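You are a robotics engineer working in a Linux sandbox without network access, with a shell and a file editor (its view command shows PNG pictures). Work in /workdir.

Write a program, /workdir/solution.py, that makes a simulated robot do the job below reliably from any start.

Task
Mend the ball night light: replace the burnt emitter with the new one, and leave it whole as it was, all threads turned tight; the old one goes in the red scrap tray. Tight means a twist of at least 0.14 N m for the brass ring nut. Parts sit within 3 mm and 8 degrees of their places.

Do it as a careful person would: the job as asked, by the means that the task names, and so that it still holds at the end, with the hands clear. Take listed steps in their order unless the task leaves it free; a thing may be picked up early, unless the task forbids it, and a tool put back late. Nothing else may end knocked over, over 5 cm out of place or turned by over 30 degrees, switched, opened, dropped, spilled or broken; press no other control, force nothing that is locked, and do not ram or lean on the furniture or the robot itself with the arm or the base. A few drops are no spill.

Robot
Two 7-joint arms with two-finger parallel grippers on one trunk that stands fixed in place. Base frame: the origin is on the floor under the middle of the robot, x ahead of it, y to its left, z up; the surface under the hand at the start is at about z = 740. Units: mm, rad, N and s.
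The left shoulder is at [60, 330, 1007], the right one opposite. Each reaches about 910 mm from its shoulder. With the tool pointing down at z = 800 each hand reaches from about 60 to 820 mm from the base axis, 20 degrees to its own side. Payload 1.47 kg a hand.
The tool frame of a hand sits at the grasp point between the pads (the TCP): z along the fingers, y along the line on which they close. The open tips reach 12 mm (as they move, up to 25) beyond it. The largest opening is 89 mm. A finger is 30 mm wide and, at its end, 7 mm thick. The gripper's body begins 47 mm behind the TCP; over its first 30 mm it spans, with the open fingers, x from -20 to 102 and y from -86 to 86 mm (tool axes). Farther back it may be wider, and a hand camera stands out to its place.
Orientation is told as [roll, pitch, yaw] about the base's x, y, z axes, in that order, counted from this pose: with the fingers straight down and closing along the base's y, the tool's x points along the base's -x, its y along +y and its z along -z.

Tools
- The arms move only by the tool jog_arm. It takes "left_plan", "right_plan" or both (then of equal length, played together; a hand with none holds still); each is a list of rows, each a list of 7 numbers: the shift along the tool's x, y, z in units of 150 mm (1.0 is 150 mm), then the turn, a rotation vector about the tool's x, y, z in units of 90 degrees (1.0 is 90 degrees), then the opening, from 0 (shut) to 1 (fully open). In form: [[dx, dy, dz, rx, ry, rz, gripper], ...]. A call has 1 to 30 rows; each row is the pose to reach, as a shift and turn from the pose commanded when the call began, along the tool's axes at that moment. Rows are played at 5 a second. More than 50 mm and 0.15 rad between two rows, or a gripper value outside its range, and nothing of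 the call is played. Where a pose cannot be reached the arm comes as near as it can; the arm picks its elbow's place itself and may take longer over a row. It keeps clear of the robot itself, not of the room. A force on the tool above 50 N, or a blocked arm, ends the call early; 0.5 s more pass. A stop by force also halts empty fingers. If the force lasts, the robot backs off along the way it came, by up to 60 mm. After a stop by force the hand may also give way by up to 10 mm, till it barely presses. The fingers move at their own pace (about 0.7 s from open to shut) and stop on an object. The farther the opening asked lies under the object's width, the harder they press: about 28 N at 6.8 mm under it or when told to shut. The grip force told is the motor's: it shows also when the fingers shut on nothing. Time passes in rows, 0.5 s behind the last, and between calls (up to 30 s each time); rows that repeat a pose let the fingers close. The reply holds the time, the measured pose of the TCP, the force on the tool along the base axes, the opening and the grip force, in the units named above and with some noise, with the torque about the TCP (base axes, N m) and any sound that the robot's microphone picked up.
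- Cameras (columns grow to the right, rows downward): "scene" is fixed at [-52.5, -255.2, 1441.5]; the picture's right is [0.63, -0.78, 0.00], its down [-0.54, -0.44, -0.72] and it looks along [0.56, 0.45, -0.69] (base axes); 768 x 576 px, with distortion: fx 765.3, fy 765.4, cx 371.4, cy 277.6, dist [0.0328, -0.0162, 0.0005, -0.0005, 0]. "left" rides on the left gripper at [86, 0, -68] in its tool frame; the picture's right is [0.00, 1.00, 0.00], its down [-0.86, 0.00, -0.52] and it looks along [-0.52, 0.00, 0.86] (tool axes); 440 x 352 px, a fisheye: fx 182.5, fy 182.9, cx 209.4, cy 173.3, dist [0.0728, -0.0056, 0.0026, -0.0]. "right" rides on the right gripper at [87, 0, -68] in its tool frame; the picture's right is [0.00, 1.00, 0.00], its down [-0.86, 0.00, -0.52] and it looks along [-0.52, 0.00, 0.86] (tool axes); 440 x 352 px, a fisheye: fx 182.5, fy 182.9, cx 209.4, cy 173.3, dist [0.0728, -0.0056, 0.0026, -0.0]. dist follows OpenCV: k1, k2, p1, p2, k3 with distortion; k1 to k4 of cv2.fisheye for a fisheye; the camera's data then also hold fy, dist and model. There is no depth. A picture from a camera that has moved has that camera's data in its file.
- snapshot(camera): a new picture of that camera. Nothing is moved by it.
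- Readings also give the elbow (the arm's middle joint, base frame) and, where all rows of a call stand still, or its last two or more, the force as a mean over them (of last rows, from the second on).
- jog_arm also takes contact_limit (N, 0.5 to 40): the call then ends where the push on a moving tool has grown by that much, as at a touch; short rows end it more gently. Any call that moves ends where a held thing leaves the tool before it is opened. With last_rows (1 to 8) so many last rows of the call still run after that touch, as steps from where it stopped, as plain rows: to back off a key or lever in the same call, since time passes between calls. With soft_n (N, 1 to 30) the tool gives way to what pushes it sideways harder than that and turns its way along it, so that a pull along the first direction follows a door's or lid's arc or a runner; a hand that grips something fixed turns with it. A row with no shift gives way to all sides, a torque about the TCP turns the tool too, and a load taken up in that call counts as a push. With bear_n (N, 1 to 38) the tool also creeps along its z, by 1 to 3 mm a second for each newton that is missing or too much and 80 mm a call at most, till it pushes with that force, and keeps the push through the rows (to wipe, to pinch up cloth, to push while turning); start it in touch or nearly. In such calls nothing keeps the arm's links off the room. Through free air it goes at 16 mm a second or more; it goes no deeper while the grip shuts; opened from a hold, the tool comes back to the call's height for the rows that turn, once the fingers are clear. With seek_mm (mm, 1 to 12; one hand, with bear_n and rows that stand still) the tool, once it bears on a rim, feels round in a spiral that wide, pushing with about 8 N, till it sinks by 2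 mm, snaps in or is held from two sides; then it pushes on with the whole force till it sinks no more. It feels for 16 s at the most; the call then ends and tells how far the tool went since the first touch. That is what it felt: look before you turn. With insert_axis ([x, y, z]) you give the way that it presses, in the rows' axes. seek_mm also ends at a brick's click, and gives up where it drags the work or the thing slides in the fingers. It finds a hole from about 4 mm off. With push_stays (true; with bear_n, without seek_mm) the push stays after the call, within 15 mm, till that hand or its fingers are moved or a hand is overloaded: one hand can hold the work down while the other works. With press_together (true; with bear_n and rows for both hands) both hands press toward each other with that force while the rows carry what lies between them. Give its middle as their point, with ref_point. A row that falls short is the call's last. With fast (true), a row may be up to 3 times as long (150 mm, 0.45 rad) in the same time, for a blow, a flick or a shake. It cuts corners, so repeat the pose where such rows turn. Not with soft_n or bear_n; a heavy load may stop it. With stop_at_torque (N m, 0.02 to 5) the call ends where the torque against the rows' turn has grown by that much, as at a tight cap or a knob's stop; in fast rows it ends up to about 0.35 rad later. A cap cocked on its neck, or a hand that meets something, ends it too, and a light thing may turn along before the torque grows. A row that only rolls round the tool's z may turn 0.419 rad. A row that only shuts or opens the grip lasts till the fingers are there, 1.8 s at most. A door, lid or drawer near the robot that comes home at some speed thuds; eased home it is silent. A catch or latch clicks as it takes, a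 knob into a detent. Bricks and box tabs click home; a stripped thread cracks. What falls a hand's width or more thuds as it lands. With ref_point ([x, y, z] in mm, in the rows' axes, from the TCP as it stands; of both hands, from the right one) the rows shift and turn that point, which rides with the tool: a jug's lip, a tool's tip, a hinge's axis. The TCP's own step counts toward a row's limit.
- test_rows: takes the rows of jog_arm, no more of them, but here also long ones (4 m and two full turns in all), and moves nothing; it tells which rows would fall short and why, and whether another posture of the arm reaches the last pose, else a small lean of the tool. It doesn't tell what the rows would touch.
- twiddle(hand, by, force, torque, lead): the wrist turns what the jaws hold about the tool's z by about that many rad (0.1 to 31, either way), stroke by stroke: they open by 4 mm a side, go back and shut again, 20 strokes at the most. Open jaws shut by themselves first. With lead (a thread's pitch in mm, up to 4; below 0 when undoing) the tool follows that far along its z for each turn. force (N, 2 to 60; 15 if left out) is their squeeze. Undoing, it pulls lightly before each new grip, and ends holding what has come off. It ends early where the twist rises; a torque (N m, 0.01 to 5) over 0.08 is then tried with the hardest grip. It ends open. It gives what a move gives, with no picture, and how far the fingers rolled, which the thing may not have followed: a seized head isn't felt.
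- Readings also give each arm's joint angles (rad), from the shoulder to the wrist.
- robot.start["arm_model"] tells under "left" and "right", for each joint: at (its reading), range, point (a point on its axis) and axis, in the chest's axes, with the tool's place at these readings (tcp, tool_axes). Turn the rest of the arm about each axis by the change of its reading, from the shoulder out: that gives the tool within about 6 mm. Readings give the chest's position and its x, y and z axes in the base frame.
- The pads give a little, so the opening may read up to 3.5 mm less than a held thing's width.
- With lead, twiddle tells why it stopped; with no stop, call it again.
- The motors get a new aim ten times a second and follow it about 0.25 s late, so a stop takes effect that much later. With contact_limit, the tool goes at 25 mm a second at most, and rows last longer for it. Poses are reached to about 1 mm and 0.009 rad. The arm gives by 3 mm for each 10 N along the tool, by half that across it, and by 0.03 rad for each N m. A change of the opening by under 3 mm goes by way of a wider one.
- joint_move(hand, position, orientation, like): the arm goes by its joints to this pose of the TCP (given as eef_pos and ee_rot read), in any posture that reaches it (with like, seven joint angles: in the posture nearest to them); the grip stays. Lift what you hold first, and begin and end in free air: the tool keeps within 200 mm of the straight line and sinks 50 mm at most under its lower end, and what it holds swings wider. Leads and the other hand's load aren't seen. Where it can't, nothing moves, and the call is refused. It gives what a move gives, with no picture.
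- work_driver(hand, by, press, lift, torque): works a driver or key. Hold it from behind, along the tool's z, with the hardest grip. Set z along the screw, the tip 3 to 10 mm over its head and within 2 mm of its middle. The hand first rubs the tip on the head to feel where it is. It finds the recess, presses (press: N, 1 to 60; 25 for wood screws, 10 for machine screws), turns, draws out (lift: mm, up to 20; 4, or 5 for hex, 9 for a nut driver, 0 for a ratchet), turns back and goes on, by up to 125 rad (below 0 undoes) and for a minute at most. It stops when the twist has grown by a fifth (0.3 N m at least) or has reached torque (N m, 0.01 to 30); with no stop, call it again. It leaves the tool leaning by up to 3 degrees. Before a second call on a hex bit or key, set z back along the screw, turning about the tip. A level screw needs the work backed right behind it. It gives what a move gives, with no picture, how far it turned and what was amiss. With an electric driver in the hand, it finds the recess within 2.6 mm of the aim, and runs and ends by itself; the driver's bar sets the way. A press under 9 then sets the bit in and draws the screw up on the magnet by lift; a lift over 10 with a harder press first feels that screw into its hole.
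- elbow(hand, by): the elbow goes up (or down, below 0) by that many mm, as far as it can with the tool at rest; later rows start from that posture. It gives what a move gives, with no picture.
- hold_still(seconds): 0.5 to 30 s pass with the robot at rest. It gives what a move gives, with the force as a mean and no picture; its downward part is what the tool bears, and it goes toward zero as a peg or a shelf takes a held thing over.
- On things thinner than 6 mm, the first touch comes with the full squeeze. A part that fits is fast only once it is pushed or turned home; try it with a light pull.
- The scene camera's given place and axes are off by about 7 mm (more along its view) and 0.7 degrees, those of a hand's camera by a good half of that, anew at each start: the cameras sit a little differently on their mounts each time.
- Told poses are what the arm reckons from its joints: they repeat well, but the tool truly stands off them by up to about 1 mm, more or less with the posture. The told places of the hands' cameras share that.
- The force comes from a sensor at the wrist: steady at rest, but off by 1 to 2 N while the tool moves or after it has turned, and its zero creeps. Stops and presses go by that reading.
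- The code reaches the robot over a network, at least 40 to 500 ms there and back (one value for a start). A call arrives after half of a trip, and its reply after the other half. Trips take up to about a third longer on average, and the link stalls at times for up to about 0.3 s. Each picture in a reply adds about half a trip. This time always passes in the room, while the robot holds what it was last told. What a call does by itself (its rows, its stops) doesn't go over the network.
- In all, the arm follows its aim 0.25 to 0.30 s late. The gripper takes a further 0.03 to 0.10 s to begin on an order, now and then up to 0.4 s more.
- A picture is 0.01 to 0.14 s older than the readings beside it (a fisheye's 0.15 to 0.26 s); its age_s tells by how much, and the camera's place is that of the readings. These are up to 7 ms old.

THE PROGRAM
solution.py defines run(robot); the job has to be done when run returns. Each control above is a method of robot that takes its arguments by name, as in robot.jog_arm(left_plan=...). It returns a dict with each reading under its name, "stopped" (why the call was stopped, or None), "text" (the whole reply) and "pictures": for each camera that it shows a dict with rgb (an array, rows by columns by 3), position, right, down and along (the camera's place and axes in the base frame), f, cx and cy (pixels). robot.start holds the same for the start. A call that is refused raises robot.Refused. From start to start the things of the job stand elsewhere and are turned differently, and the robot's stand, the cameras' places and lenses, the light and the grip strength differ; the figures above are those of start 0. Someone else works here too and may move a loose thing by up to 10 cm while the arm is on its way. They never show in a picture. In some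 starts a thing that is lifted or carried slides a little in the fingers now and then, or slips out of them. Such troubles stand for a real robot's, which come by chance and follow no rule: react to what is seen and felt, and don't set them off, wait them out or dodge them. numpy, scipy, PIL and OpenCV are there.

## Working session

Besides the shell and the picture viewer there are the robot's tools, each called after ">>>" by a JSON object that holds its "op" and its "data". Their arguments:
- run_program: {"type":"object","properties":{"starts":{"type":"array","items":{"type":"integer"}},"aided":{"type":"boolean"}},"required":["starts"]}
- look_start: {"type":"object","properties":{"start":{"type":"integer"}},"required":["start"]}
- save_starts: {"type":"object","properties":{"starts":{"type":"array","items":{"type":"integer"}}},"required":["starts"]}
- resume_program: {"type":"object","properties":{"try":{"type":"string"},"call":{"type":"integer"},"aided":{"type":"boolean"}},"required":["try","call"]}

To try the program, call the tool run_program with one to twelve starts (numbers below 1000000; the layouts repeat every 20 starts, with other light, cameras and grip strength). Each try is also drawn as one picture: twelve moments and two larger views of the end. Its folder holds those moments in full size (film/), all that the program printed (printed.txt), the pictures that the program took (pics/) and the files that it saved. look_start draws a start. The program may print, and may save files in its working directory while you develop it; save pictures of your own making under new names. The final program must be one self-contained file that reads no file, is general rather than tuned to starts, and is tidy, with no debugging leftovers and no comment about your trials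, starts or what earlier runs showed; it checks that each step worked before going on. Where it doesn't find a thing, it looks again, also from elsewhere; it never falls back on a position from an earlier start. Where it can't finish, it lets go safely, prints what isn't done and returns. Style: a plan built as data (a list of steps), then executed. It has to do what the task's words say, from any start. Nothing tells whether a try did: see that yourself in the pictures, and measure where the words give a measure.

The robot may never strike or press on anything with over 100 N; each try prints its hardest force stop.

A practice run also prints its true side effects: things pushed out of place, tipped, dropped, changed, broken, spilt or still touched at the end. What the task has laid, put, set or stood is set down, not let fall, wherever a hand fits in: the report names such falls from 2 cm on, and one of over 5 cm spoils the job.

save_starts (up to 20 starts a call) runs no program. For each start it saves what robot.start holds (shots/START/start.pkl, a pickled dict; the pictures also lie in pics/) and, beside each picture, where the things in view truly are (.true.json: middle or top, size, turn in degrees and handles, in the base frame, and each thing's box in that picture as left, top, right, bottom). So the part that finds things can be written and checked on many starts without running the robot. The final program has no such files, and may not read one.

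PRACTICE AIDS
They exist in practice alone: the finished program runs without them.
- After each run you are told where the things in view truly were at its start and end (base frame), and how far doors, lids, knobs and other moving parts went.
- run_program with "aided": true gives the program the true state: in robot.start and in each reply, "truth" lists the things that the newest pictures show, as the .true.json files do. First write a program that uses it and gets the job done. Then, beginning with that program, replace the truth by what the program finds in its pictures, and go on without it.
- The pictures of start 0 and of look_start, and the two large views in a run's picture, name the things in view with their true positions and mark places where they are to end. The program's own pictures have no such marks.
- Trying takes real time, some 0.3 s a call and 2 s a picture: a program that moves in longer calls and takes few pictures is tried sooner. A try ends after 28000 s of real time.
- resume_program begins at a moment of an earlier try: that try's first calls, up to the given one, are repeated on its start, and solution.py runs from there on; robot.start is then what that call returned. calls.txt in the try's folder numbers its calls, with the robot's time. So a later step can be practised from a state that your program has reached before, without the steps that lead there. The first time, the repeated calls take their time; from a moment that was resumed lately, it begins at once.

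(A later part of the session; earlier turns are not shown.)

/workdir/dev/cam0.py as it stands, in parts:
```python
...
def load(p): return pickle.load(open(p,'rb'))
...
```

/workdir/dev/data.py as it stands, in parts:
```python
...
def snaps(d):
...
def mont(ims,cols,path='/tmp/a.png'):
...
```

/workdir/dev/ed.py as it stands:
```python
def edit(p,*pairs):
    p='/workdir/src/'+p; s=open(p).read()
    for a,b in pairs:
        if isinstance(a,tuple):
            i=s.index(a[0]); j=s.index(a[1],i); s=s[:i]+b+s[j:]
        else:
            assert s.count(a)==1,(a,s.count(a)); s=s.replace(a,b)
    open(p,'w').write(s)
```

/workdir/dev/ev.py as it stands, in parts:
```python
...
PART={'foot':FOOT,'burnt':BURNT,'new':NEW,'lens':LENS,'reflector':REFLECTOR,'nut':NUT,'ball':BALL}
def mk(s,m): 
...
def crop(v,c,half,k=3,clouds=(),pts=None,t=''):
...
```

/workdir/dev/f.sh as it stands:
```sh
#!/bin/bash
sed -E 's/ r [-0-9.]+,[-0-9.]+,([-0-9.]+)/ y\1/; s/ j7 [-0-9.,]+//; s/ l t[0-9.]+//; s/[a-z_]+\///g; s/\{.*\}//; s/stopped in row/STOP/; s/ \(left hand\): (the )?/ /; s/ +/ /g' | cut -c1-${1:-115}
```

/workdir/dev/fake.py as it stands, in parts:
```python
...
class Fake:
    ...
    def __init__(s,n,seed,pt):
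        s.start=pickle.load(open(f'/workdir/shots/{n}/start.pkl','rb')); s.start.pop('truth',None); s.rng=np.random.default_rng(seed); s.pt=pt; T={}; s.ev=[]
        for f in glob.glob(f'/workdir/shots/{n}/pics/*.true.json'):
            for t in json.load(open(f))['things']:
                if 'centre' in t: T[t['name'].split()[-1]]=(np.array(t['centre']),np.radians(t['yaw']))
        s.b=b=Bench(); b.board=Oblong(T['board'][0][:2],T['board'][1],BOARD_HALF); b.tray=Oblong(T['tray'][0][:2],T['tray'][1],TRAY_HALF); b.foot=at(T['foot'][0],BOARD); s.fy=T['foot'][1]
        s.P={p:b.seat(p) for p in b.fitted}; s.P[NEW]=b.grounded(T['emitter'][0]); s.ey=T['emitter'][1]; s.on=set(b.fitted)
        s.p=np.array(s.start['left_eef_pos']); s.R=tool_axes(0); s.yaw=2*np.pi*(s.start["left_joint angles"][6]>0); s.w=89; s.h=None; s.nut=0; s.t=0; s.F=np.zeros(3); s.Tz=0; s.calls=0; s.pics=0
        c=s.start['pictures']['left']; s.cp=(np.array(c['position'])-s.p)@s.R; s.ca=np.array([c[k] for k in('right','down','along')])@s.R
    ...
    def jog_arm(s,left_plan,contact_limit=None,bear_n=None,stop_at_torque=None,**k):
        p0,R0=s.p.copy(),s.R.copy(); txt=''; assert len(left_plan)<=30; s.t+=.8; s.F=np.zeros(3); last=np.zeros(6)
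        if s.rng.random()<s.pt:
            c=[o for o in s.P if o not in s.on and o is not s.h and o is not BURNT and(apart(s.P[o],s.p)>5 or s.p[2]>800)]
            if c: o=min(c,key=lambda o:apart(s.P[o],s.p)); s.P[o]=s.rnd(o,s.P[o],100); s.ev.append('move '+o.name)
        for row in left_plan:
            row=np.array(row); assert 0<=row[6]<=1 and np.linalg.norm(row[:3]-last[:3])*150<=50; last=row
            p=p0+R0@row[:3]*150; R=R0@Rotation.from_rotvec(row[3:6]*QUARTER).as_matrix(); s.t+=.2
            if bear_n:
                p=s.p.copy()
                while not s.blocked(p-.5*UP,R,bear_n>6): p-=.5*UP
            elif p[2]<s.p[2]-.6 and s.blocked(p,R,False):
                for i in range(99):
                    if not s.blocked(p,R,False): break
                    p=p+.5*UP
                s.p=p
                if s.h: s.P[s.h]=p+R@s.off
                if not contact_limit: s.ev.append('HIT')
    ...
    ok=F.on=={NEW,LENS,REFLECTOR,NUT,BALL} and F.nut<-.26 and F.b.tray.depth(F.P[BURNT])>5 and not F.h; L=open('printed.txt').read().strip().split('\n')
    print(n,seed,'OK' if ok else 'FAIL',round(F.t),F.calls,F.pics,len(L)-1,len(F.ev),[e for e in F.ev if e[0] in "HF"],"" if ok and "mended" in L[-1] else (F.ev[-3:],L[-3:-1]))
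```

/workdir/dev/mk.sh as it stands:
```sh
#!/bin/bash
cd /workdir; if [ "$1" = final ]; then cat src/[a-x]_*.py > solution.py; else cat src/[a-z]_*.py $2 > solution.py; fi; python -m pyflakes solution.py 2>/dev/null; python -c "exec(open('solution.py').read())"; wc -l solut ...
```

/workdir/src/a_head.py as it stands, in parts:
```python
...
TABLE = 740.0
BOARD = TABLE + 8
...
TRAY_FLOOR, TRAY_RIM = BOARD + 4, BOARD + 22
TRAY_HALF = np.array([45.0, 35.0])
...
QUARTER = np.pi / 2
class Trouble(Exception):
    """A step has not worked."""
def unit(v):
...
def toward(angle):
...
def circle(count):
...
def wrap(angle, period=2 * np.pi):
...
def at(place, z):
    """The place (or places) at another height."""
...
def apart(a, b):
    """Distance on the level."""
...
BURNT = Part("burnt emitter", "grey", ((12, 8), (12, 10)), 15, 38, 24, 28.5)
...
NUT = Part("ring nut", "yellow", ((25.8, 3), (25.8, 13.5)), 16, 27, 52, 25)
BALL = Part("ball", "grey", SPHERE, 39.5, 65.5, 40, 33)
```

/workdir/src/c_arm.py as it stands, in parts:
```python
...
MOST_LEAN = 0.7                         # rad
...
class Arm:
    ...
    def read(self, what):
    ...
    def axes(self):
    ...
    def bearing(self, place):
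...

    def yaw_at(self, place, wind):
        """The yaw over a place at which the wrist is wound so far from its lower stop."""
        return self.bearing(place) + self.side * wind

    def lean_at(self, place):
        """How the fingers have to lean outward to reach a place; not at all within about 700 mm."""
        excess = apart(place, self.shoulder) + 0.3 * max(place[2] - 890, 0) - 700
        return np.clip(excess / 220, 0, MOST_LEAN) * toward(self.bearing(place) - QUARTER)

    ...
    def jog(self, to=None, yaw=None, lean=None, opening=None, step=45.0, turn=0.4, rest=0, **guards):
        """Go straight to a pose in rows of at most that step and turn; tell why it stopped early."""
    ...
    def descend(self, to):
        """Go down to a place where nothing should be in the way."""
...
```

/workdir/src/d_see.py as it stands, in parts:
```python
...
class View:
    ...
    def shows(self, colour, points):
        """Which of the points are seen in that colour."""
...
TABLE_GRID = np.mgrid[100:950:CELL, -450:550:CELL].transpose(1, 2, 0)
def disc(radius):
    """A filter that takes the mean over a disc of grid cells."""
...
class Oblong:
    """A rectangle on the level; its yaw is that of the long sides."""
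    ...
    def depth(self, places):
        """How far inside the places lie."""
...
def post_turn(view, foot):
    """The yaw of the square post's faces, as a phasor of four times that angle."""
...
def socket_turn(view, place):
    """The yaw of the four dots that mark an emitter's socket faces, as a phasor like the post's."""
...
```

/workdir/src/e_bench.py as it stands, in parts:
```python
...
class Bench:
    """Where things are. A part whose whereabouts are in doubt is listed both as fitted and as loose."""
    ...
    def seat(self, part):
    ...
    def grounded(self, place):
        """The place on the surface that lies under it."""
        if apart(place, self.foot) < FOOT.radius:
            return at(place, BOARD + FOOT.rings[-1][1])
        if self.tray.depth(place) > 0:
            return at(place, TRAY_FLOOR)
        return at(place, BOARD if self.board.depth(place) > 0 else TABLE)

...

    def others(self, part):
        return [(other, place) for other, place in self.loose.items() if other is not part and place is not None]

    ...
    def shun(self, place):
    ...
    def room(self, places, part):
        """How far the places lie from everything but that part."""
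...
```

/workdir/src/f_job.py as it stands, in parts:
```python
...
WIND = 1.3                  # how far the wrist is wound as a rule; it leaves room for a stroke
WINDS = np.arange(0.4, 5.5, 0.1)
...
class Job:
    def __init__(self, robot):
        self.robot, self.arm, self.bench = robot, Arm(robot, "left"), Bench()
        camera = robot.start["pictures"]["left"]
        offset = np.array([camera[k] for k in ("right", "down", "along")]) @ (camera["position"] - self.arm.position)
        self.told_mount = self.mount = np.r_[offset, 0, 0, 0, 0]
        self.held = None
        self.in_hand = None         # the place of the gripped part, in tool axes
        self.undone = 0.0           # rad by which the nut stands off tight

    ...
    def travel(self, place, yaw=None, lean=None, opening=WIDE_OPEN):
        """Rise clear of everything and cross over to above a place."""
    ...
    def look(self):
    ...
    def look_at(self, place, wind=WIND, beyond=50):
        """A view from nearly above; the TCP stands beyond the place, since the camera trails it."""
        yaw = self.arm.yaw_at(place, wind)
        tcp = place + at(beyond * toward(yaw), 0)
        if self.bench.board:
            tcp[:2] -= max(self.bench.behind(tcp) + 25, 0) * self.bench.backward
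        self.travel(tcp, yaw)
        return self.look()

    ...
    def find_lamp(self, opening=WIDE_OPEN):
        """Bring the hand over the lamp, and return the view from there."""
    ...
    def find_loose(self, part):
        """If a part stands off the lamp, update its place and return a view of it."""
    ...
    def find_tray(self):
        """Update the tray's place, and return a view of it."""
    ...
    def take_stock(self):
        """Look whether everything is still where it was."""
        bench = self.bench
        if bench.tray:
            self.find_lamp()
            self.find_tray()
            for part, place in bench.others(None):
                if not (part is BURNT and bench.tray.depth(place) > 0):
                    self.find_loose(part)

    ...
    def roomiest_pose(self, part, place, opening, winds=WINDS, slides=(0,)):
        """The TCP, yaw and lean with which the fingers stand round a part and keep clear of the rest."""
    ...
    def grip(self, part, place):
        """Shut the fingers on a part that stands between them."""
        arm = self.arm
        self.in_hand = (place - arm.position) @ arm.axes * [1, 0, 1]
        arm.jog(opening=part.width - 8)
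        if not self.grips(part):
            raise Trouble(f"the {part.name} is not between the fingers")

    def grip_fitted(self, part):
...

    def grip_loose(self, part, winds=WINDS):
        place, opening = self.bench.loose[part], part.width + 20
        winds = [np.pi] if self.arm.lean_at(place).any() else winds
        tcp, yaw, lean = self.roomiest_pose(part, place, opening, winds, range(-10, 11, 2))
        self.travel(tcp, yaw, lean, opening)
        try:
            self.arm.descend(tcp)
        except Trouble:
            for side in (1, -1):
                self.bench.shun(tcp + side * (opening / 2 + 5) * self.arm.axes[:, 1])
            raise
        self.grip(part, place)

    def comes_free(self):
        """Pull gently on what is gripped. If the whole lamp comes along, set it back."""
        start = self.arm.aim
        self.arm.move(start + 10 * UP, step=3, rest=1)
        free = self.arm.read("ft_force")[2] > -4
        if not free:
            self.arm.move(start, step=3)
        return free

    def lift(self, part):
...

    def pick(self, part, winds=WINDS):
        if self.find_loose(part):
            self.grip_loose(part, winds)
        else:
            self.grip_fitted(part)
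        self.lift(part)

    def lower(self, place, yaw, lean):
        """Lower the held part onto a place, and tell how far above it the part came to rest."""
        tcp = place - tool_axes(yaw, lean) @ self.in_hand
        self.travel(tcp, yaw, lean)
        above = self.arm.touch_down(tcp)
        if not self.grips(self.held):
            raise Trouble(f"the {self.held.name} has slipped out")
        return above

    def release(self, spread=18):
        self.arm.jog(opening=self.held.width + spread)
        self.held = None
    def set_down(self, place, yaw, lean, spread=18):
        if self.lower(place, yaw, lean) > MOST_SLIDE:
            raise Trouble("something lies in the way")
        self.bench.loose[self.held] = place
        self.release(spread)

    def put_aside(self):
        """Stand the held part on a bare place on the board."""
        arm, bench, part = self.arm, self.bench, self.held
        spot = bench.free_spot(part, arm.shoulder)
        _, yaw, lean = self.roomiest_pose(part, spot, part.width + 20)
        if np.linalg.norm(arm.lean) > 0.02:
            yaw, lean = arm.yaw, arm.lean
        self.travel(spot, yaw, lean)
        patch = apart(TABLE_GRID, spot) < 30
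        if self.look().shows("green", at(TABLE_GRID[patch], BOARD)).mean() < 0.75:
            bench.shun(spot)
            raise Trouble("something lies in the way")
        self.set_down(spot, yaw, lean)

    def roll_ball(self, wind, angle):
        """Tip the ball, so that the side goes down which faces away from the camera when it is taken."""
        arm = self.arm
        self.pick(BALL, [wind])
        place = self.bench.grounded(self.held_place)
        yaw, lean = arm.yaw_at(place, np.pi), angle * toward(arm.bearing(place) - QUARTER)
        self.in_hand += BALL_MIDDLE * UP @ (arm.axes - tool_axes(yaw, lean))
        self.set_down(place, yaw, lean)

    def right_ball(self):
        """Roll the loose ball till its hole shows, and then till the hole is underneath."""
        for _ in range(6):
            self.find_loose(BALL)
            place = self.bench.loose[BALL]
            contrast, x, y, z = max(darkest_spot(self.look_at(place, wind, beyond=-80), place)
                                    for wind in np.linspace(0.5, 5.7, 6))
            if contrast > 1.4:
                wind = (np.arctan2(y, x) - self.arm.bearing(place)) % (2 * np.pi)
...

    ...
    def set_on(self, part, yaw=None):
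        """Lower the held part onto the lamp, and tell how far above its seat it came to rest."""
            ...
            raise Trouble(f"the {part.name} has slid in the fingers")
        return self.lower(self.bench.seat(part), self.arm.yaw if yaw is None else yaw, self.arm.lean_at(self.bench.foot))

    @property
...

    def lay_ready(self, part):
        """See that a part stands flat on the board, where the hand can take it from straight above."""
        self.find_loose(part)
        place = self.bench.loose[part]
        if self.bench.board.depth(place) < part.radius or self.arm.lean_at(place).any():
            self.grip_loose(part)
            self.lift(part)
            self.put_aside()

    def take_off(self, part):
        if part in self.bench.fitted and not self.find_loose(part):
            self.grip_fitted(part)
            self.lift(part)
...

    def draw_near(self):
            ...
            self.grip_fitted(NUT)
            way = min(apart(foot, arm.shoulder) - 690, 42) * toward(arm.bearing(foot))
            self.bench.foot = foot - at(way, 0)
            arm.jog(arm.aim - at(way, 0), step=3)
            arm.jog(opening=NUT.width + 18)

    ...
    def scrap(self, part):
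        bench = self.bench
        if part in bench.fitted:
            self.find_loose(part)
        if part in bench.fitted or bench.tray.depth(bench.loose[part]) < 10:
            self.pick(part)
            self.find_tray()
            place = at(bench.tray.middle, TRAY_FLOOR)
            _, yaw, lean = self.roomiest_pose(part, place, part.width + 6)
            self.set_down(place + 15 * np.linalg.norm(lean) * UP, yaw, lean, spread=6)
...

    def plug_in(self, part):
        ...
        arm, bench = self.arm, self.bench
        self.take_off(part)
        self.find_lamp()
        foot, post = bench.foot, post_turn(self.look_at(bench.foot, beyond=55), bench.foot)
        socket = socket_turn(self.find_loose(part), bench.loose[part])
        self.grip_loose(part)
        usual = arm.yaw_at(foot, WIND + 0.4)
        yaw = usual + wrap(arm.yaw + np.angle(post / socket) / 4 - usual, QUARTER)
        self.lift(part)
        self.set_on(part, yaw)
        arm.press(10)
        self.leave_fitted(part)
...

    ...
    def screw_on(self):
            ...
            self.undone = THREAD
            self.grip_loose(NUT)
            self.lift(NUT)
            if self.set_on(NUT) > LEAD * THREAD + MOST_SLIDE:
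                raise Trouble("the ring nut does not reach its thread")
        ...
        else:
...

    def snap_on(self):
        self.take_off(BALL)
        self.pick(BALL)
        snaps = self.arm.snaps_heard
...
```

```bash
cd /workdir && cat > /tmp/e.py <<'E'
exec(open('/workdir/dev/ed.py').read())
edit('c_arm.py',
("""    def yaw_at(self, place, wind):""","""    def within(self, reach, place):
        \"\"\"The place, drawn toward the shoulder till it lies within that reach.\"\"\"
        return place - at(max(apart(place, self.shoulder) - reach, 0) * toward(self.bearing(place)), 0)

    def yaw_at(self, place, wind):"""))
edit('f_job.py',
("""        self.travel(tcp, yaw)
        return self.look()""","""        self.travel(self.arm.within(820, tcp), yaw)
        return self.look()"""),
("""            way = min(apart(foot, arm.shoulder) - 690, 42) * toward(arm.bearing(foot))
            self.bench.foot = foot - at(way, 0)
            arm.jog(arm.aim - at(way, 0), step=3)
""","""            self.bench.foot = arm.within(max(apart(foot, arm.shoulder) - 42, 690), foot)
            arm.jog(arm.aim + self.bench.foot - foot, step=3)
"""),
("""            place = at(bench.tray.middle, TRAY_FLOOR)
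""","""            place = self.arm.within(858, at(bench.tray.middle, TRAY_FLOOR))
"""),
("""        self.find_tray()
        if bench.tray.depth(bench.loose[part]) < 10:
""","""        if self.find_tray().shows("red", bench.loose[part] + at(7 * circle(12), 9)).mean() > 0.7:
            self.find_loose(part)
        if bench.tray.depth(bench.loose[part]) < 10:
"""),
("""        return self.lower(self.bench.seat(part), self.arm.yaw if yaw is None else yaw, self.arm.lean_at(self.bench.foot))
""","""        seat = self.bench.seat(part)
        return self.lower(seat, self.arm.yaw if yaw is None else yaw, self.arm.lean_at(seat))
"""))
p='/workdir/dev/fake.py'; s=open(p).read()
s=s.replace("        s.start=pickle.load(open(f'/workdir/shots/{n}/start.pkl'","        N=n; n%=20; s.start=pickle.load(open(f'/workdir/shots/{n}/start.pkl'")
s=s.replace("        s.b=b=Bench();","""        if N>=100:
            g=np.random.default_rng(N); U=g.uniform; B=np.array([U(375,480) if N%3 else U(480,740),U(0,150)]); a=U(-.17,.17); A=toward(np.array([a,a+QUARTER]))
            while True:
                f,t,e=U([-56,-55],[58,75]),U([-112,-230],[112,-30]),U([-180,-240],[100,40]); ty=U(0,7); O=Oblong(t,ty-a,TRAY_HALF)
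                if -O.depth(f)>62 and -O.depth(e)>30 and apart(e,f)>88 and apart(B+f@A,(60,330))<745: break
            T={'board':(B,a-QUARTER),'tray':(B+t@A,ty),'foot':(B+f@A,U(0,7)),'emitter':(B+e@A,U(0,7))}; s.info=[int(apart(T[k][0],(60,330))) for k in('foot','tray','emitter')]
        s.b=b=Bench();""")
s=s.replace("            if bear_n:\n","""            ln=R[:2,2]@unit(p[:2]-[60,330]); lim=np.interp(p[2],[780,850,980],[np.interp(np.arcsin(ln),[-.4,0,.4,.7,1],r) for r in([620,725,814,860,878],[615,719,814,866,892],[580,687,792,856,896])])
            if apart(p,(60,330))>lim+2 and 'FAR' not in s.ev: s.ev.append('FAR')
            if bear_n:
""")
s=s.replace("len(F.ev),[e","len(F.ev),getattr(F,'info',''),[e")
open(p,'w').write(s)
E
python /tmp/e.py; dev/mk.sh; nproc; export OMP_NUM_THREADS=1; time (seq 100 199 | xargs -P2 -I{} python dev/fake.py {} {} 0.002 > /tmp/fk.txt 2>&1); grep -c OK /tmp/fk.txt; grep -vE " OK [0-9]+ [0-9]+ [0-9]+ [01] .*\[\] $" /tmp/fk.txt | cut -c1-250
```

```text
1285 solution.py
2
95
137 137 OK 492 297 48 2 2 [507, 566, 598] [] 
144 144 FAIL 64 49 22 12 0 [666, 755, 834] [] ([], ['Could not let go: something lies in the way', 'Could not let go: something lies in the way'])
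145 145 OK 506 314 55 2 3 [429, 506, 644] [] 
162 162 FAIL 134 84 30 6 0 [591, 667, 489] [] ([], ['Could not lay the new emitter ready: touch', 'Could not lay the new emitter ready: touch'])
169 169 OK 490 302 51 2 2 [472, 516, 359] [] 
171 171 FAIL 138 86 31 6 0 [448, 598, 384] [] ([], ['Could not lay the new emitter ready: touch', 'Could not lay the new emitter ready: touch'])
174 174 FAIL 141 84 30 6 0 [685, 826, 680] [] ([], ['Could not lay the new emitter ready: touch', 'Could not lay the new emitter ready: touch'])
187 187 OK 515 306 47 2 2 [389, 516, 430] [] 
198 198 FAIL 394 245 70 6 2 [662, 782, 593] [] (['slip burnt emitter', 'move ring nut'], ['Could not put the burnt emitter in the scrap tray: touch', 'Could not put the burnt emitter in the scrap tray: touch'])
real	5m28.322s
user	10m19.638s
sys	0m16.706s
```

```bash
cd /workdir && for n in 162 171 174; do echo == $n; python - <<E
import pickle,glob,numpy as np
s=pickle.load(open(sorted(glob.glob('/tmp/fk${n}_$n/state_*.pkl'))[-1],'rb')); b=s['board']; a=b['yaw']; S=np.array([[np.cos(a),np.sin(a)],[-np.sin(a),np.cos(a)]]); e=s['loose']['new emitter']
print(b['half'],round(a,2),'em',(S@(e[:2]-b['middle'])).round(),e.round(),'tray',(S@(s['tray']['middle']-b['middle'])).round(),round(s['tray']['yaw'],2))
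E
grep -E "roomiest|descend" /tmp/fk${n}_$n/log.txt | head -8 | dev/f.sh 100; done; for n in 144; do echo == $n; awk '/## lay/,0' /tmp/fk${n}_$n/log.txt | grep -E "roomiest|descend|!!|put_aside" | head -10 | dev/f.sh 120; done;  grep -E "roomiest|descend|!!" /tmp/fk198_198/log.txt | tail -8 | dev/f.sh 120; grep "fit_place  foot" /tmp/fk198_198/log.txt | tail -1
```

```text
== 162
[279.32296753 119.68130493] 1.62 em [-68. 120.] [382. -39. 740.] tray [-181.  -22.] 0.98
 # roomiest_pose new [381.8 -39.1 740. ] -> [381.8 -39.1 768.5] 2.35 [-0. -0.]
20 descend 381.9,-39.2,772 y2.347 F 0,0,0 Tz 0 w 44.0 g 0.1 ['touch']
 # roomiest_pose new [381.9 -39.1 740. ] -> [381.9 -39.1 768.5] 1.25 [-0. -0.]
32 descend 381.9,-39.1,772 y1.246 F 0,0,0 Tz 0 w 44.0 g 0.1 ['touch']
 # roomiest_pose new [381.9 -39.2 740. ] -> [381.9 -39.2 768.5] 0.05 [-0. -0.]
44 descend 381.9,-39.2,772 y0.046 F 0,0,0 Tz 0 w 44.0 g 0.1 ['touch']
 # roomiest_pose new [381.9 -39.1 740. ] -> [381.9 -39.1 768.5] 0.55 [-0. -0.]
56 descend 381.9,-39.1,772 y0.546 F 0,0,0 Tz 0 w 44.0 g 0.1 ['touch']
== 171
[279.27355957 119.42662048] 1.58 em [ 11. 122.] [384. 123. 740.] tray [-168.  -11.] 1.75
 # roomiest_pose new [383.8 123.3 740. ] -> [383.8 123.3 768.5] 1.53 [-0. -0.]
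22 descend 383.8,123.3,772 y1.532 F 0,0,0 Tz 0 w 44.0 g 0.0 ['touch']
 # roomiest_pose new [383.9 123.4 740. ] -> [383.9 123.4 768.5] 2.33 [-0. -0.]
34 descend 383.9,123.4,772 y2.332 F 0,0,0 Tz 0 w 44.0 g 0.0 ['touch']
 # roomiest_pose new [383.9 123.3 740. ] -> [383.9 123.3 768.5] -0.17 [-0. -0.]
46 descend 383.9,123.3,772 y-0.168 F 0,0,0 Tz 0 w 44.0 g 0.0 ['touch']
 # roomiest_pose new [383.8 123.3 740. ] -> [383.8 123.3 768.5] 0.63 [-0. -0.]
58 descend 383.8,123.3,772 y0.632 F 0,0,0 Tz 0 w 44.0 g 0.0 ['touch']
== 174
[279.38894653 119.58145142] 1.71 em [-166.  125.] [620. -57. 740.] tray [-109.  -97.] 0.4
 # roomiest_pose new [619.5 -57. 740. ] -> [609.6 -58.5 768.5] 3.30 [-0. -0.]
20 descend 609.7,-58.5,772 y-2.988 F 0,0,0 Tz 0 w 44.0 g 0.0 ['touch']
 # roomiest_pose new [619.5 -56.9 740. ] -> [619.5 -56.9 768.5] 1.60 [-0. -0.]
32 descend 619.5,-56.9,772 y1.595 F 0,0,0 Tz 0 w 44.0 g 0.0 ['touch']
 # roomiest_pose new [619.5 -57. 740. ] -> [619.5 -57. 768.5] 2.30 [-0. -0.]
44 descend 619.6,-56.9,772 y2.295 F 0,0,0 Tz 0 w 44.0 g 0.0 ['touch']
 # roomiest_pose new [619.6 -56.9 740. ] -> [619.6 -56.9 768.5] -0.00 [-0. -0.]
56 descend 619.6,-56.9,772 y-0.005 F 0,0,0 Tz 0 w 44.0 g 0.0 ['touch']
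== 144
 # roomiest_pose new [ 718.9 -183.2 748. ] -> [ 715.2 -180.4 778.6] 2.48 [-0.4 -0.5]
20 descend 715.2,-180.3,778.6 y2.48 F 0,0,0 Tz 0 w 44.0 g 0.1 
 # roomiest_pose new [636. 138. 748.] -> [636. 138. 776.5] 0.98 [-0. -0.]
23 travel 715.2,-180.4,907.5 y2.48 F 0,0,0 Tz 0 w 24 g 0.1 
24 travel 636,138,907.6 y2.48 F 0,0,0 Tz 0 w 24 g 0.1 
25 snap put_aside
## !! Could not lay the new emitter ready: something lies in the way
 # roomiest_pose new [692. 132. 748.] -> [692. 132. 776.5] 0.60 [-0. -0.]
26 travel 692,132,907.6 y2.48 F 0,0,0 Tz 0 w 24 g 0.1 
27 snap put_aside
## !! Could not put the burnt emitter in the scrap tray: touch
 # roomiest_pose burnt [753.6 34.3 748. ] -> [751.6 35.2 778.4] 2.74 [-0.1 -0.2]
219 descend 751.5,35.2,793.5 y2.738 F 0,0,0 Tz 0 w 44.0 g 0.0 ['touch']
## !! Could not put the burnt emitter in the scrap tray: touch
 # roomiest_pose burnt [753.6 34.3 748. ] -> [751.6 35.2 778.4] 2.74 [-0.1 -0.2]
241 descend 751.6,35.2,793.5 y2.739 F 0,0,0 Tz 0 w 44.0 g 0.0 ['touch']
## !! Could not put the burnt emitter in the scrap tray: touch
## !! Not done: put the burnt emitter in the scrap tray; plug in the new emitter; put back the lens; put back the reflec
    # fit_place  foot [703.1 168.7 748. ] -> [703.2 168.7 748. ] 1.00
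```

```bash
cd /workdir && cat > /tmp/e.py <<'E'
exec(open('/workdir/dev/ed.py').read())
edit('e_bench.py',("BOARD if self.board.depth(place) > 0 else TABLE","BOARD if self.board.depth(place) > -4 else TABLE"))
edit('f_job.py',
("""        self.travel(spot, yaw, lean)
        patch""","""        self.travel(spot, yaw)
        patch"""))
p='/workdir/dev/fake.py'; s=open(p).read()
s=s.replace("                if -O.depth(f)>62","                if -128.5<e[0]<-120: e[0]=U(-133,-128.5)\n                if -O.depth(f)>62")
open(p,'w').write(s)
E
python /tmp/e.py; dev/mk.sh; export OMP_NUM_THREADS=1; time ( (echo 144 162 171 174| tr ' ' '\n'; seq 200 359) | xargs -P2 -I{} python dev/fake.py {} {} 0.002 > /tmp/fk.txt 2>&1); grep -c OK /tmp/fk.txt; grep -vE " OK [0-9]+ [0-9]+ [0-9]+ [012] .*\[\] $" /tmp/fk.txt | cut -c1-250
```

```text
1285 solution.py
159
202 202 OK 486 292 46 1 2 [393, 618, 481] ['FALL ring nut'] 
219 219 OK 494 280 35 0 1 [725, 853, 580] ['FALL burnt emitter'] 
249 249 FAIL 548 343 83 7 1 [621, 883, 721] [] (['slip new emitter'], ['Could not put the burnt emitter in the scrap tray: something lies in the way', 'Could not put the burnt emitter in the scrap tray: something lies in the way'])
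261 261 FAIL 588 421 161 6 2 [521, 690, 533] ['FALL lens'] (['move new emitter', 'FALL lens'], ['Could not plug in the new emitter: the new emitter is not to be seen', 'Could not plug in the new emitter: the new emitter is not to be seen'])
276 276 FAIL 606 430 165 6 2 [686, 790, 618] ['FALL reflector'] (['move new emitter', 'FALL reflector'], ['Could not plug in the new emitter: the new emitter is not to be seen', 'Could not plug in the new emitter: the new emitter is not to be seen'])
311 311 FAIL 499 380 148 6 3 [384, 542, 384] ['FALL ring nut'] (['move new emitter', 'FALL ring nut', 'slip burnt emitter'], ['Could not put the burnt emitter in the scrap tray: the new emitter is not to be seen', 'Could not put the burnt emitter in 
336 336 FAIL 160 90 30 6 1 [664, 793, 876] ['FAR'] (['FAR'], ['Could not lay the new emitter ready: the new emitter is not between the fingers', 'Could not lay the new emitter ready: the new emitter is not between the fingers'])
345 345 OK 452 262 33 0 1 [595, 866, 698] ['FALL burnt emitter'] 
real	9m22.400s
user	17m47.821s
sys	0m29.035s
```

```bash
cd /workdir && cat > /tmp/q.py <<'E'
import sys; sys.path.insert(0,'/workdir/dev')
from ev import *
R=[]
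for d in sorted(glob.glob('/workdir/runs/02[468]_*')):
    for s in snaps(d):
        if not s['tag'].endswith('put_aside'): continue
        v=mk(s,np.array(s['mount'])); spot=np.array(s['tcp']); g=v.shows('green',at(TABLE_GRID,BOARD)).astype(np.float32); r=apart(TABLE_GRID,spot)
        h=[n for n in('ball','nut','reflector','lens','new') if n in s['T'] and apart(s['T'][n][:2],spot)<12]; rad=PART[h[0]].radius if h else 12
        R.append((cv2.filter2D(g,-1,disc(8))[r<rad+8].min(),g[r<30].mean(),g[r<rad+8].mean(),d[-11:],h,crop(v,at(spot,BOARD),70,1.2)))
R.sort(key=lambda r:r[0]); print(len(R))
for r in R[:12]: print('%.2f %.2f %.2f'%r[:3],*r[3:5])
print(np.percentile([r[1] for r in R],[0,5,25,50]),np.percentile([r[2] for r in R],[0,5,25,50]))
mont([r[5] for r in R[:12]],6)
E
python /tmp/q.py
```

```text
156
0.19 0.99 0.97 024_start48 ['nut']
0.35 1.00 0.99 028_start79 ['nut']
0.60 1.00 1.00 024_start52 ['nut']
0.60 1.00 1.00 028_start75 ['nut']
0.65 1.00 1.00 024_start56 ['nut']
0.67 1.00 1.00 026_start39 ['nut']
0.67 1.00 1.00 026_start72 ['nut']
0.67 1.00 1.00 028_start71 ['nut']
0.74 1.00 1.00 026_start65 ['reflector']
0.77 1.00 1.00 026_start65 ['nut']
0.77 1.00 1.00 026_start66 ['nut']
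0.79 0.98 0.98 028_start69 ['nut']
[0.98 1.   1.   1.  ] [0.97 1.   1.   1.  ]
```

```bash
cd /workdir && cat > /tmp/e.py <<'E'
exec(open('/workdir/dev/ed.py').read())
edit('f_job.py',("apart(TABLE_GRID, spot) < 30","apart(TABLE_GRID, spot) < part.radius + 8"),("BOARD)).mean() < 0.75","BOARD)).mean() < 0.95"))
E
python /tmp/e.py; dev/mk.sh; export OMP_NUM_THREADS=1; time ( (echo 202 261 276 311| tr ' ' '\n') | xargs -P2 -I{} python dev/fake.py {} {} 0.002 > /tmp/fk.txt 2>&1; seq 400 489 | xargs -P2 -I{} python dev/fake.py {} {} 0.012 >> /tmp/fk.txt 2>&1); grep -c OK /tmp/fk.txt; grep -vE " OK [0-9]+ [0-9]+ [0-9]+ [0-5] .*\[\] $" /tmp/fk.txt | cut -c1-280
```

```text
1285 solution.py
89
405 405 OK 503 306 52 2 6 [698, 862, 601] ['FALL burnt emitter'] 
419 419 FAIL 355 244 76 7 3 [508, 550, 574] [] (['slip ring nut', 'slip burnt emitter', 'move reflector'], ['Could not put the burnt emitter in the scrap tray: touch', 'Could not put the burnt emitter in the scrap tray: touch'])
423 423 FAIL 156 96 32 6 1 [625, 653, 751] [] (['slip new emitter'], ['Could not lay the new emitter ready: the new emitter is not between the fingers', 'Could not lay the new emitter ready: the new emitter is not between the fingers'])
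457 457 OK 614 407 96 6 9 [432, 459, 540] [] 
462 462 FAIL 568 345 67 8 2 [728, 756, 657] [] (['slip ball', 'move lens'], ['Could not snap on the ball: touch', 'Could not snap on the ball: touch'])
465 465 OK 527 324 59 3 5 [728, 829, 775] ['FALL burnt emitter'] 
484 484 FAIL 585 441 174 7 6 [422, 460, 533] [] (['move lens', 'slip new emitter', 'move ball'], ['Could not plug in the new emitter: the reflector is not to be seen', 'Could not plug in the new emitter: the reflector is not to be seen'])
489 489 FAIL 352 236 71 6 4 [619, 726, 670] [] (['slip burnt emitter', 'move ring nut', 'move ring nut'], ['Could not put the burnt emitter in the scrap tray: touch', 'Could not put the burnt emitter in the scrap tray: touch'])
real	6m8.029s
user	11m36.459s
sys	0m16.657s
```

```bash
cd /workdir && for n in 419 423 462 489; do echo == $n; grep -E "roomiest|descend|/grip " /tmp/fk${n}_$n/log.txt | tail -4 | dev/f.sh 100; for p in foot ball ring refl lens new burnt; do grep -E "fit_place $p.* (1.00|0.[89].)$" /tmp/fk${n}_$n/log.txt | tail -1 | sed -E 's/.*fit_place ([a-z]+).*-> /\1/; s/ +/ /g' | tr '\n' ' '; done; grep "tray_in" /tmp/fk${n}_$n/log.txt | tail -1; done; grep -E "!!" /tmp/fk484_484/log.txt | head -3; grep -E "fit_place refl" /tmp/fk484_484/log.txt | tail -12 | tr -s ' '
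```

```text
== 419
 # roomiest_pose burnt [412.9 -76.7 748. ] -> [412.9 -76.7 776.5] 1.14 [-0. -0.]
218 descend 412.9,-76.7,781.8 y1.144 F 0,0,0 Tz 0 w 44.0 g 0.1 ['touch']
 # roomiest_pose burnt [413. -76.6 748. ] -> [413. -76.6 776.5] 1.14 [-0. -0.]
240 descend 413,-76.6,781.9 y1.144 F 0,0,0 Tz 0 w 44.0 g 0.1 ['touch']
    # tray_in  -> [464.7 -42.8] 139 [45. 35.]
== 423
79 grip 727.3,-44.5,781.1 y2.63 F 0,0,0 Tz 0 w 16.0 g 0.0 
 # roomiest_pose new [721. -40.9 748. ] -> [727.3 -44.5 781.1] 2.63 [-0.1 -0.2]
91 descend 727.3,-44.5,781.2 y2.63 F 0,0,0 Tz 0 w 44.0 g 0.0 
92 grip 727.3,-44.5,781.2 y2.63 F 0,0,0 Tz 0 w 16.0 g 0.0 
    # tray_in  -> [620.4  -7.2] 164 [45. 35.]
== 462
 # roomiest_pose ball [711.4 67.6 748. ] -> [720.6 63.9 781.2] 2.76 [-0. -0.]
329 descend 720.6,63.9,797 y2.759 F 0,0,0 Tz 0 w 60.0 g 0.1 ['touch']
 # roomiest_pose ball [711.4 67.6 748. ] -> [720.6 63.9 781.2] 2.76 [-0. -0.]
341 descend 720.6,63.9,797 y2.758 F 0,0,0 Tz 0 w 60.0 g 0.1 ['touch']
    # tray_in  -> [700.3 -73.1] 72 [45. 35.]
== 489
 # roomiest_pose burnt [755.3 10. 748. ] -> [761.6 7.1 781.6] 2.71 [-0.1 -0.3]
210 descend 761.5,7.1,783.1 y2.71 F 0,0,0 Tz 0 w 44.0 g 0.1 ['touch']
 # roomiest_pose burnt [755.3 10. 748. ] -> [761.6 7.1 781.6] 2.71 [-0.1 -0.3]
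232 descend 761.6,7.1,783.1 y2.71 F 0,0,0 Tz 0 w 44.0 g 0.1 ['touch']
    # tray_in  -> [700.4 -13.5] 111 [45. 35.]
## !! Could not take off the ball: the part has slipped out
## !! Could not plug in the new emitter: left the tool
## !! Could not plug in the new emitter: the reflector is not to be seen
```

```bash
cd /workdir && cat > /tmp/e.py <<'E'
exec(open('/workdir/dev/ed.py').read())
edit('c_arm.py',
("""    def lean_at(self, place):""","""    def outward(self, place, angle):
        \"\"\"The lean over a place that points the fingers away from the shoulder by an angle.\"\"\"
        return angle * toward(self.bearing(place) - QUARTER)

    def lean_at(self, place):"""),
("return np.clip(excess / 220, 0, MOST_LEAN) * toward(self.bearing(place) - QUARTER)","return self.outward(place, np.clip(excess / 220, 0, MOST_LEAN))"))
edit('f_job.py',
("""        self.undone = 0.0 ""","""        self.grip_wind = self.grip_lean = 0.0
        self.undone = 0.0 """),
("""        arm.jog(opening=part.width - 8)
""","""        self.grip_wind, self.grip_lean = arm.yaw - arm.bearing(place), np.linalg.norm(arm.lean)
        arm.jog(opening=part.width - 8)
"""),
(("    def grip_loose(self","    def comes_free"),""),
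(("    def pick(self, part, winds=WINDS):","    def lower("),
'''    def pick(self, part, winds=WINDS):
        """Take up a loose part that has just been seen."""
        arm, place, opening = self.arm, self.bench.loose[part], part.width + 20
        lean = np.linalg.norm(arm.lean_at(place))
        level_winds = [wind for wind in winds if lean * abs(np.sin(wind)) < 0.15] or [np.pi]
        slides = np.linspace(-10, 10, 11) * (1 - lean / MOST_LEAN) ** 2
        tcp, yaw, lean = self.roomiest_pose(part, place, opening, level_winds, slides)
        self.travel(tcp, yaw, lean, opening)
        try:
            arm.descend(tcp)
        except Trouble:
            for side in (1, -1):
                self.bench.shun(tcp + side * (opening / 2 + 5) * arm.axes[:, 1])
            raise
        self.grip(part, place)
        self.lift(part)

'''),
("""        _, yaw, lean = self.roomiest_pose(part, spot, part.width + 20)
        if np.linalg.norm(arm.lean) > 0.02:
            yaw, lean = arm.yaw, arm.lean
""","""        winds = [self.grip_wind] if self.grip_lean > 0.02 else WINDS
        _, yaw, _ = self.roomiest_pose(part, spot, part.width + 20, winds)
"""),
("""            raise Trouble("something lies in the way")
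        self.set_down(spot, yaw, lean)""","""            raise Trouble("something lies in the way")
        self.set_down(spot, yaw, arm.outward(spot, self.grip_lean))"""),
("""        self.pick(BALL, [wind])
""","""        self.find_loose(BALL)
        self.pick(BALL, [wind])
"""),
("angle * toward(arm.bearing(place) - QUARTER)","arm.outward(place, angle)"),
("""            self.find_loose(BALL)
            place = self.bench.loose[BALL]""","""            self.lay_ready(BALL)
            place = self.bench.loose[BALL]"""),
(("    def lay_ready(self, part):","    def take_off("),
'''    def lay_ready(self, part):
        """See that a part stands flat on the board, in reach from straight above, and return a view of it."""
        self.take_off(part)
        view = self.find_loose(part)
        place = self.bench.loose[part]
        if self.bench.board.depth(place) > part.radius and not self.arm.lean_at(place).any():
            return view
        self.pick(part)
        self.put_aside()
        return self.find_loose(part)

'''),
("""        if part in bench.fitted:
            self.find_loose(part)
        if part in bench.fitted or bench.tray.depth(bench.loose[part]) < 10:
            self.pick(part)
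            self.find_tray()
""","""        if not self.find_loose(part):
            self.grip_fitted(part)
            self.lift(part)
        elif bench.tray.depth(bench.loose[part]) < 10:
            self.pick(part)
        if self.held:
            self.find_tray()
"""),
("""        self.take_off(part)
        self.find_lamp()
        foot, post = bench.foot, post_turn(self.look_at(bench.foot, beyond=55), bench.foot)
        socket = socket_turn(self.find_loose(part), bench.loose[part])
        self.grip_loose(part)
        usual = arm.yaw_at(foot, WIND + 0.4)
        yaw = usual + wrap(arm.yaw + np.angle(post / socket) / 4 - usual, QUARTER)
        self.lift(part)
        self.set_on(part, yaw)
""","""        self.take_off(part)
        self.find_lamp()
        post = post_turn(self.look_at(bench.foot, beyond=55), bench.foot)
        socket = socket_turn(self.lay_ready(part), bench.loose[part])
        self.pick(part)
        usual = arm.yaw_at(bench.foot, WIND + 0.4)
        self.set_on(part, usual + wrap(arm.yaw + np.angle(post / socket) / 4 - usual, QUARTER))
"""),
("""        self.take_off(part)
        self.pick(part)
        self.set_on(part)""","""        self.lay_ready(part)
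        self.pick(part)
        self.set_on(part)"""),
("""            self.grip_loose(NUT)
            self.lift(NUT)
""","""            self.lay_ready(NUT)
            self.pick(NUT)
"""),
("""        self.take_off(BALL)
        self.pick(BALL)""","""        self.lay_ready(BALL)
        self.pick(BALL)"""),
)
E
python /tmp/e.py; grep -n "grip_loose" src/*.py; dev/mk.sh; export OMP_NUM_THREADS=1; time ( (echo 419 423 462 489 144| tr ' ' '\n'; seq 500 599) | xargs -P2 -I{} python dev/fake.py {} {} 0.012 > /tmp/fk.txt 2>&1); grep -c OK /tmp/fk.txt; grep -vE " OK [0-9]+ [0-9]+ [0-9]+ [0-5] .*\[('FALL burnt emitter')?\] $" /tmp/fk.txt | cut -c1-240
```

```text
1290 solution.py
103
419 419 FAIL 350 238 73 7 2 [508, 550, 574] [] (['slip ring nut', 'slip burnt emitter'], ['Could not put the burnt emitter in the scrap tray: touch', 'Could not put the burnt emitter in the scrap tray: touch'])
511 511 OK 798 543 146 9 10 [522, 629, 324] [] 
515 515 OK 661 431 97 6 9 [560, 687, 535] [] 
570 570 FAIL 135 84 30 6 0 [644, 782, 751] [] ([], ['Could not lay the new emitter ready: touch', 'Could not lay the new emitter ready: touch'])
real	7m25.715s
user	13m59.201s
sys	0m19.964s
```

```bash
cd /workdir && for n in 419 570; do echo == $n; grep -E "roomiest|descend" /tmp/fk${n}_$n/log.txt | tail -6 | dev/f.sh 100; python - <<E
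import pickle,glob,numpy as np
s=pickle.load(open(sorted(glob.glob('/tmp/fk${n}_$n/state_*.pkl'))[-1],'rb')); print('foot',s['foot'].round(),'tray',s['tray']['middle'].round(),round(s['tray']['yaw'],2),{k:v.round().tolist() for k,v in s['loose'].items()})
E
done
```

```text
== 419
 # roomiest_pose burnt [413. -76.7 748. ] -> [413. -76.7 776.5] 1.14 [-0. -0.]
190 descend 413,-76.7,781.9 y1.144 F 0,0,0 Tz 0 w 44.0 g 0.1 ['touch']
 # roomiest_pose burnt [413. -76.7 748. ] -> [413. -76.7 776.5] 1.14 [-0. -0.]
212 descend 413,-76.7,781.8 y1.144 F 0,0,0 Tz 0 w 44.0 g 0.1 ['touch']
 # roomiest_pose burnt [412.9 -76.6 748. ] -> [412.9 -76.6 776.5] 1.14 [-0. -0.]
234 descend 412.9,-76.6,781.9 y1.144 F 0,0,0 Tz 0 w 44.0 g 0.1 ['touch']
foot [505.  85. 748.] tray [465. -43.] 2.42 {'new emitter': [428.0, -111.0, 748.0], 'ball': [536.0, 196.0, 748.0], 'ring nut': [423.0, 202.0, 748.0], 'reflector': [399.0, 36.0, 748.0], 'lens': [538.0, 282.0, 748.0], 'burnt emitter': [413.0, -77.0, 748.0]}
== 570
 # roomiest_pose new [ 629.5 -161.3 748. ] -> [ 630.7 -163.1 779.4] 2.29 [-0.2 -0.2]
56 descend 630.7,-163.1,795 y2.284 F 0,0,0 Tz 0 w 44.0 g 0.1 ['touch']
 # roomiest_pose new [ 629.5 -161.3 748. ] -> [ 630.7 -163.1 779.4] 2.29 [-0.2 -0.2]
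68 descend 630.7,-163.1,794.9 y2.284 F 0,0,0 Tz 0 w 44.0 g 0.1 ['touch']
 # roomiest_pose new [ 629.5 -161.3 748. ] -> [ 630.7 -163.1 779.4] 2.29 [-0.2 -0.2]
80 descend 630.7,-163.1,795 y2.284 F 0,0,0 Tz 0 w 44.0 g 0.1 ['touch']
foot [630.  29. 748.] tray [ 692. -132.] 2.25 {'new emitter': [630.0, -161.0, 748.0]}
```

```bash
cd /workdir && cat > /tmp/e.py <<'E'
exec(open('/workdir/dev/ed.py').read())
edit('e_bench.py',("""    def others(self, part):""","""    def in_tray(self, part):
        return part not in self.fitted and self.tray.depth(self.loose[part]) > 10

    def others(self, part):"""))
edit('f_job.py',
("""        arm, place, opening = self.arm, self.bench.loose[part], part.width + 20
""","""        arm, place = self.arm, self.bench.loose[part]
        opening = part.width + np.clip(self.bench.room(place, part) - part.radius - 10, 10, 20)
"""),
("""        if not self.find_loose(part):
            self.grip_fitted(part)
            self.lift(part)
        elif bench.tray.depth(bench.loose[part]) < 10:
            self.pick(part)
        if self.held:
""","""        if not bench.in_tray(part):
            if self.find_loose(part):
                self.pick(part)
            else:
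                self.grip_fitted(part)
                self.lift(part)
"""),
("""        if bench.tray.depth(bench.loose[part]) < 10:
            raise""","""        if not bench.in_tray(part):
            raise"""),
("""            for part, place in bench.others(None):
                if not (part is BURNT and bench.tray.depth(place) > 0):""","""            for part, _ in bench.others(None):
                if not (part is BURNT and bench.in_tray(part)):"""))
E
python /tmp/e.py; dev/mk.sh; export OMP_NUM_THREADS=1; time ( (echo 419 570| tr ' ' '\n'; seq 0 19; seq 600 629) | xargs -P2 -I{} python dev/fake.py {} {} 0.012 > /tmp/fk.txt 2>&1); grep -c OK /tmp/fk.txt; grep -vE " OK [0-9]+ [0-9]+ [0-9]+ [0-5] .*\[('FALL burnt emitter')?\] $" /tmp/fk.txt | cut -c1-240
```

```text
1294 solution.py
51
419 419 FAIL 351 244 76 7 3 [508, 550, 574] [] (['slip ring nut', 'slip burnt emitter', 'move reflector'], ['Could not put the burnt emitter in the scrap tray: touch', 'Could not put the burnt emitter in the scrap tray: touch'])
606 606 OK 602 385 77 4 11 [662, 614, 730] ['FALL new emitter'] 
624 624 OK 601 394 82 6 8 [555, 656, 575] [] 
real	3m29.157s
user	6m33.323s
sys	0m10.202s
```

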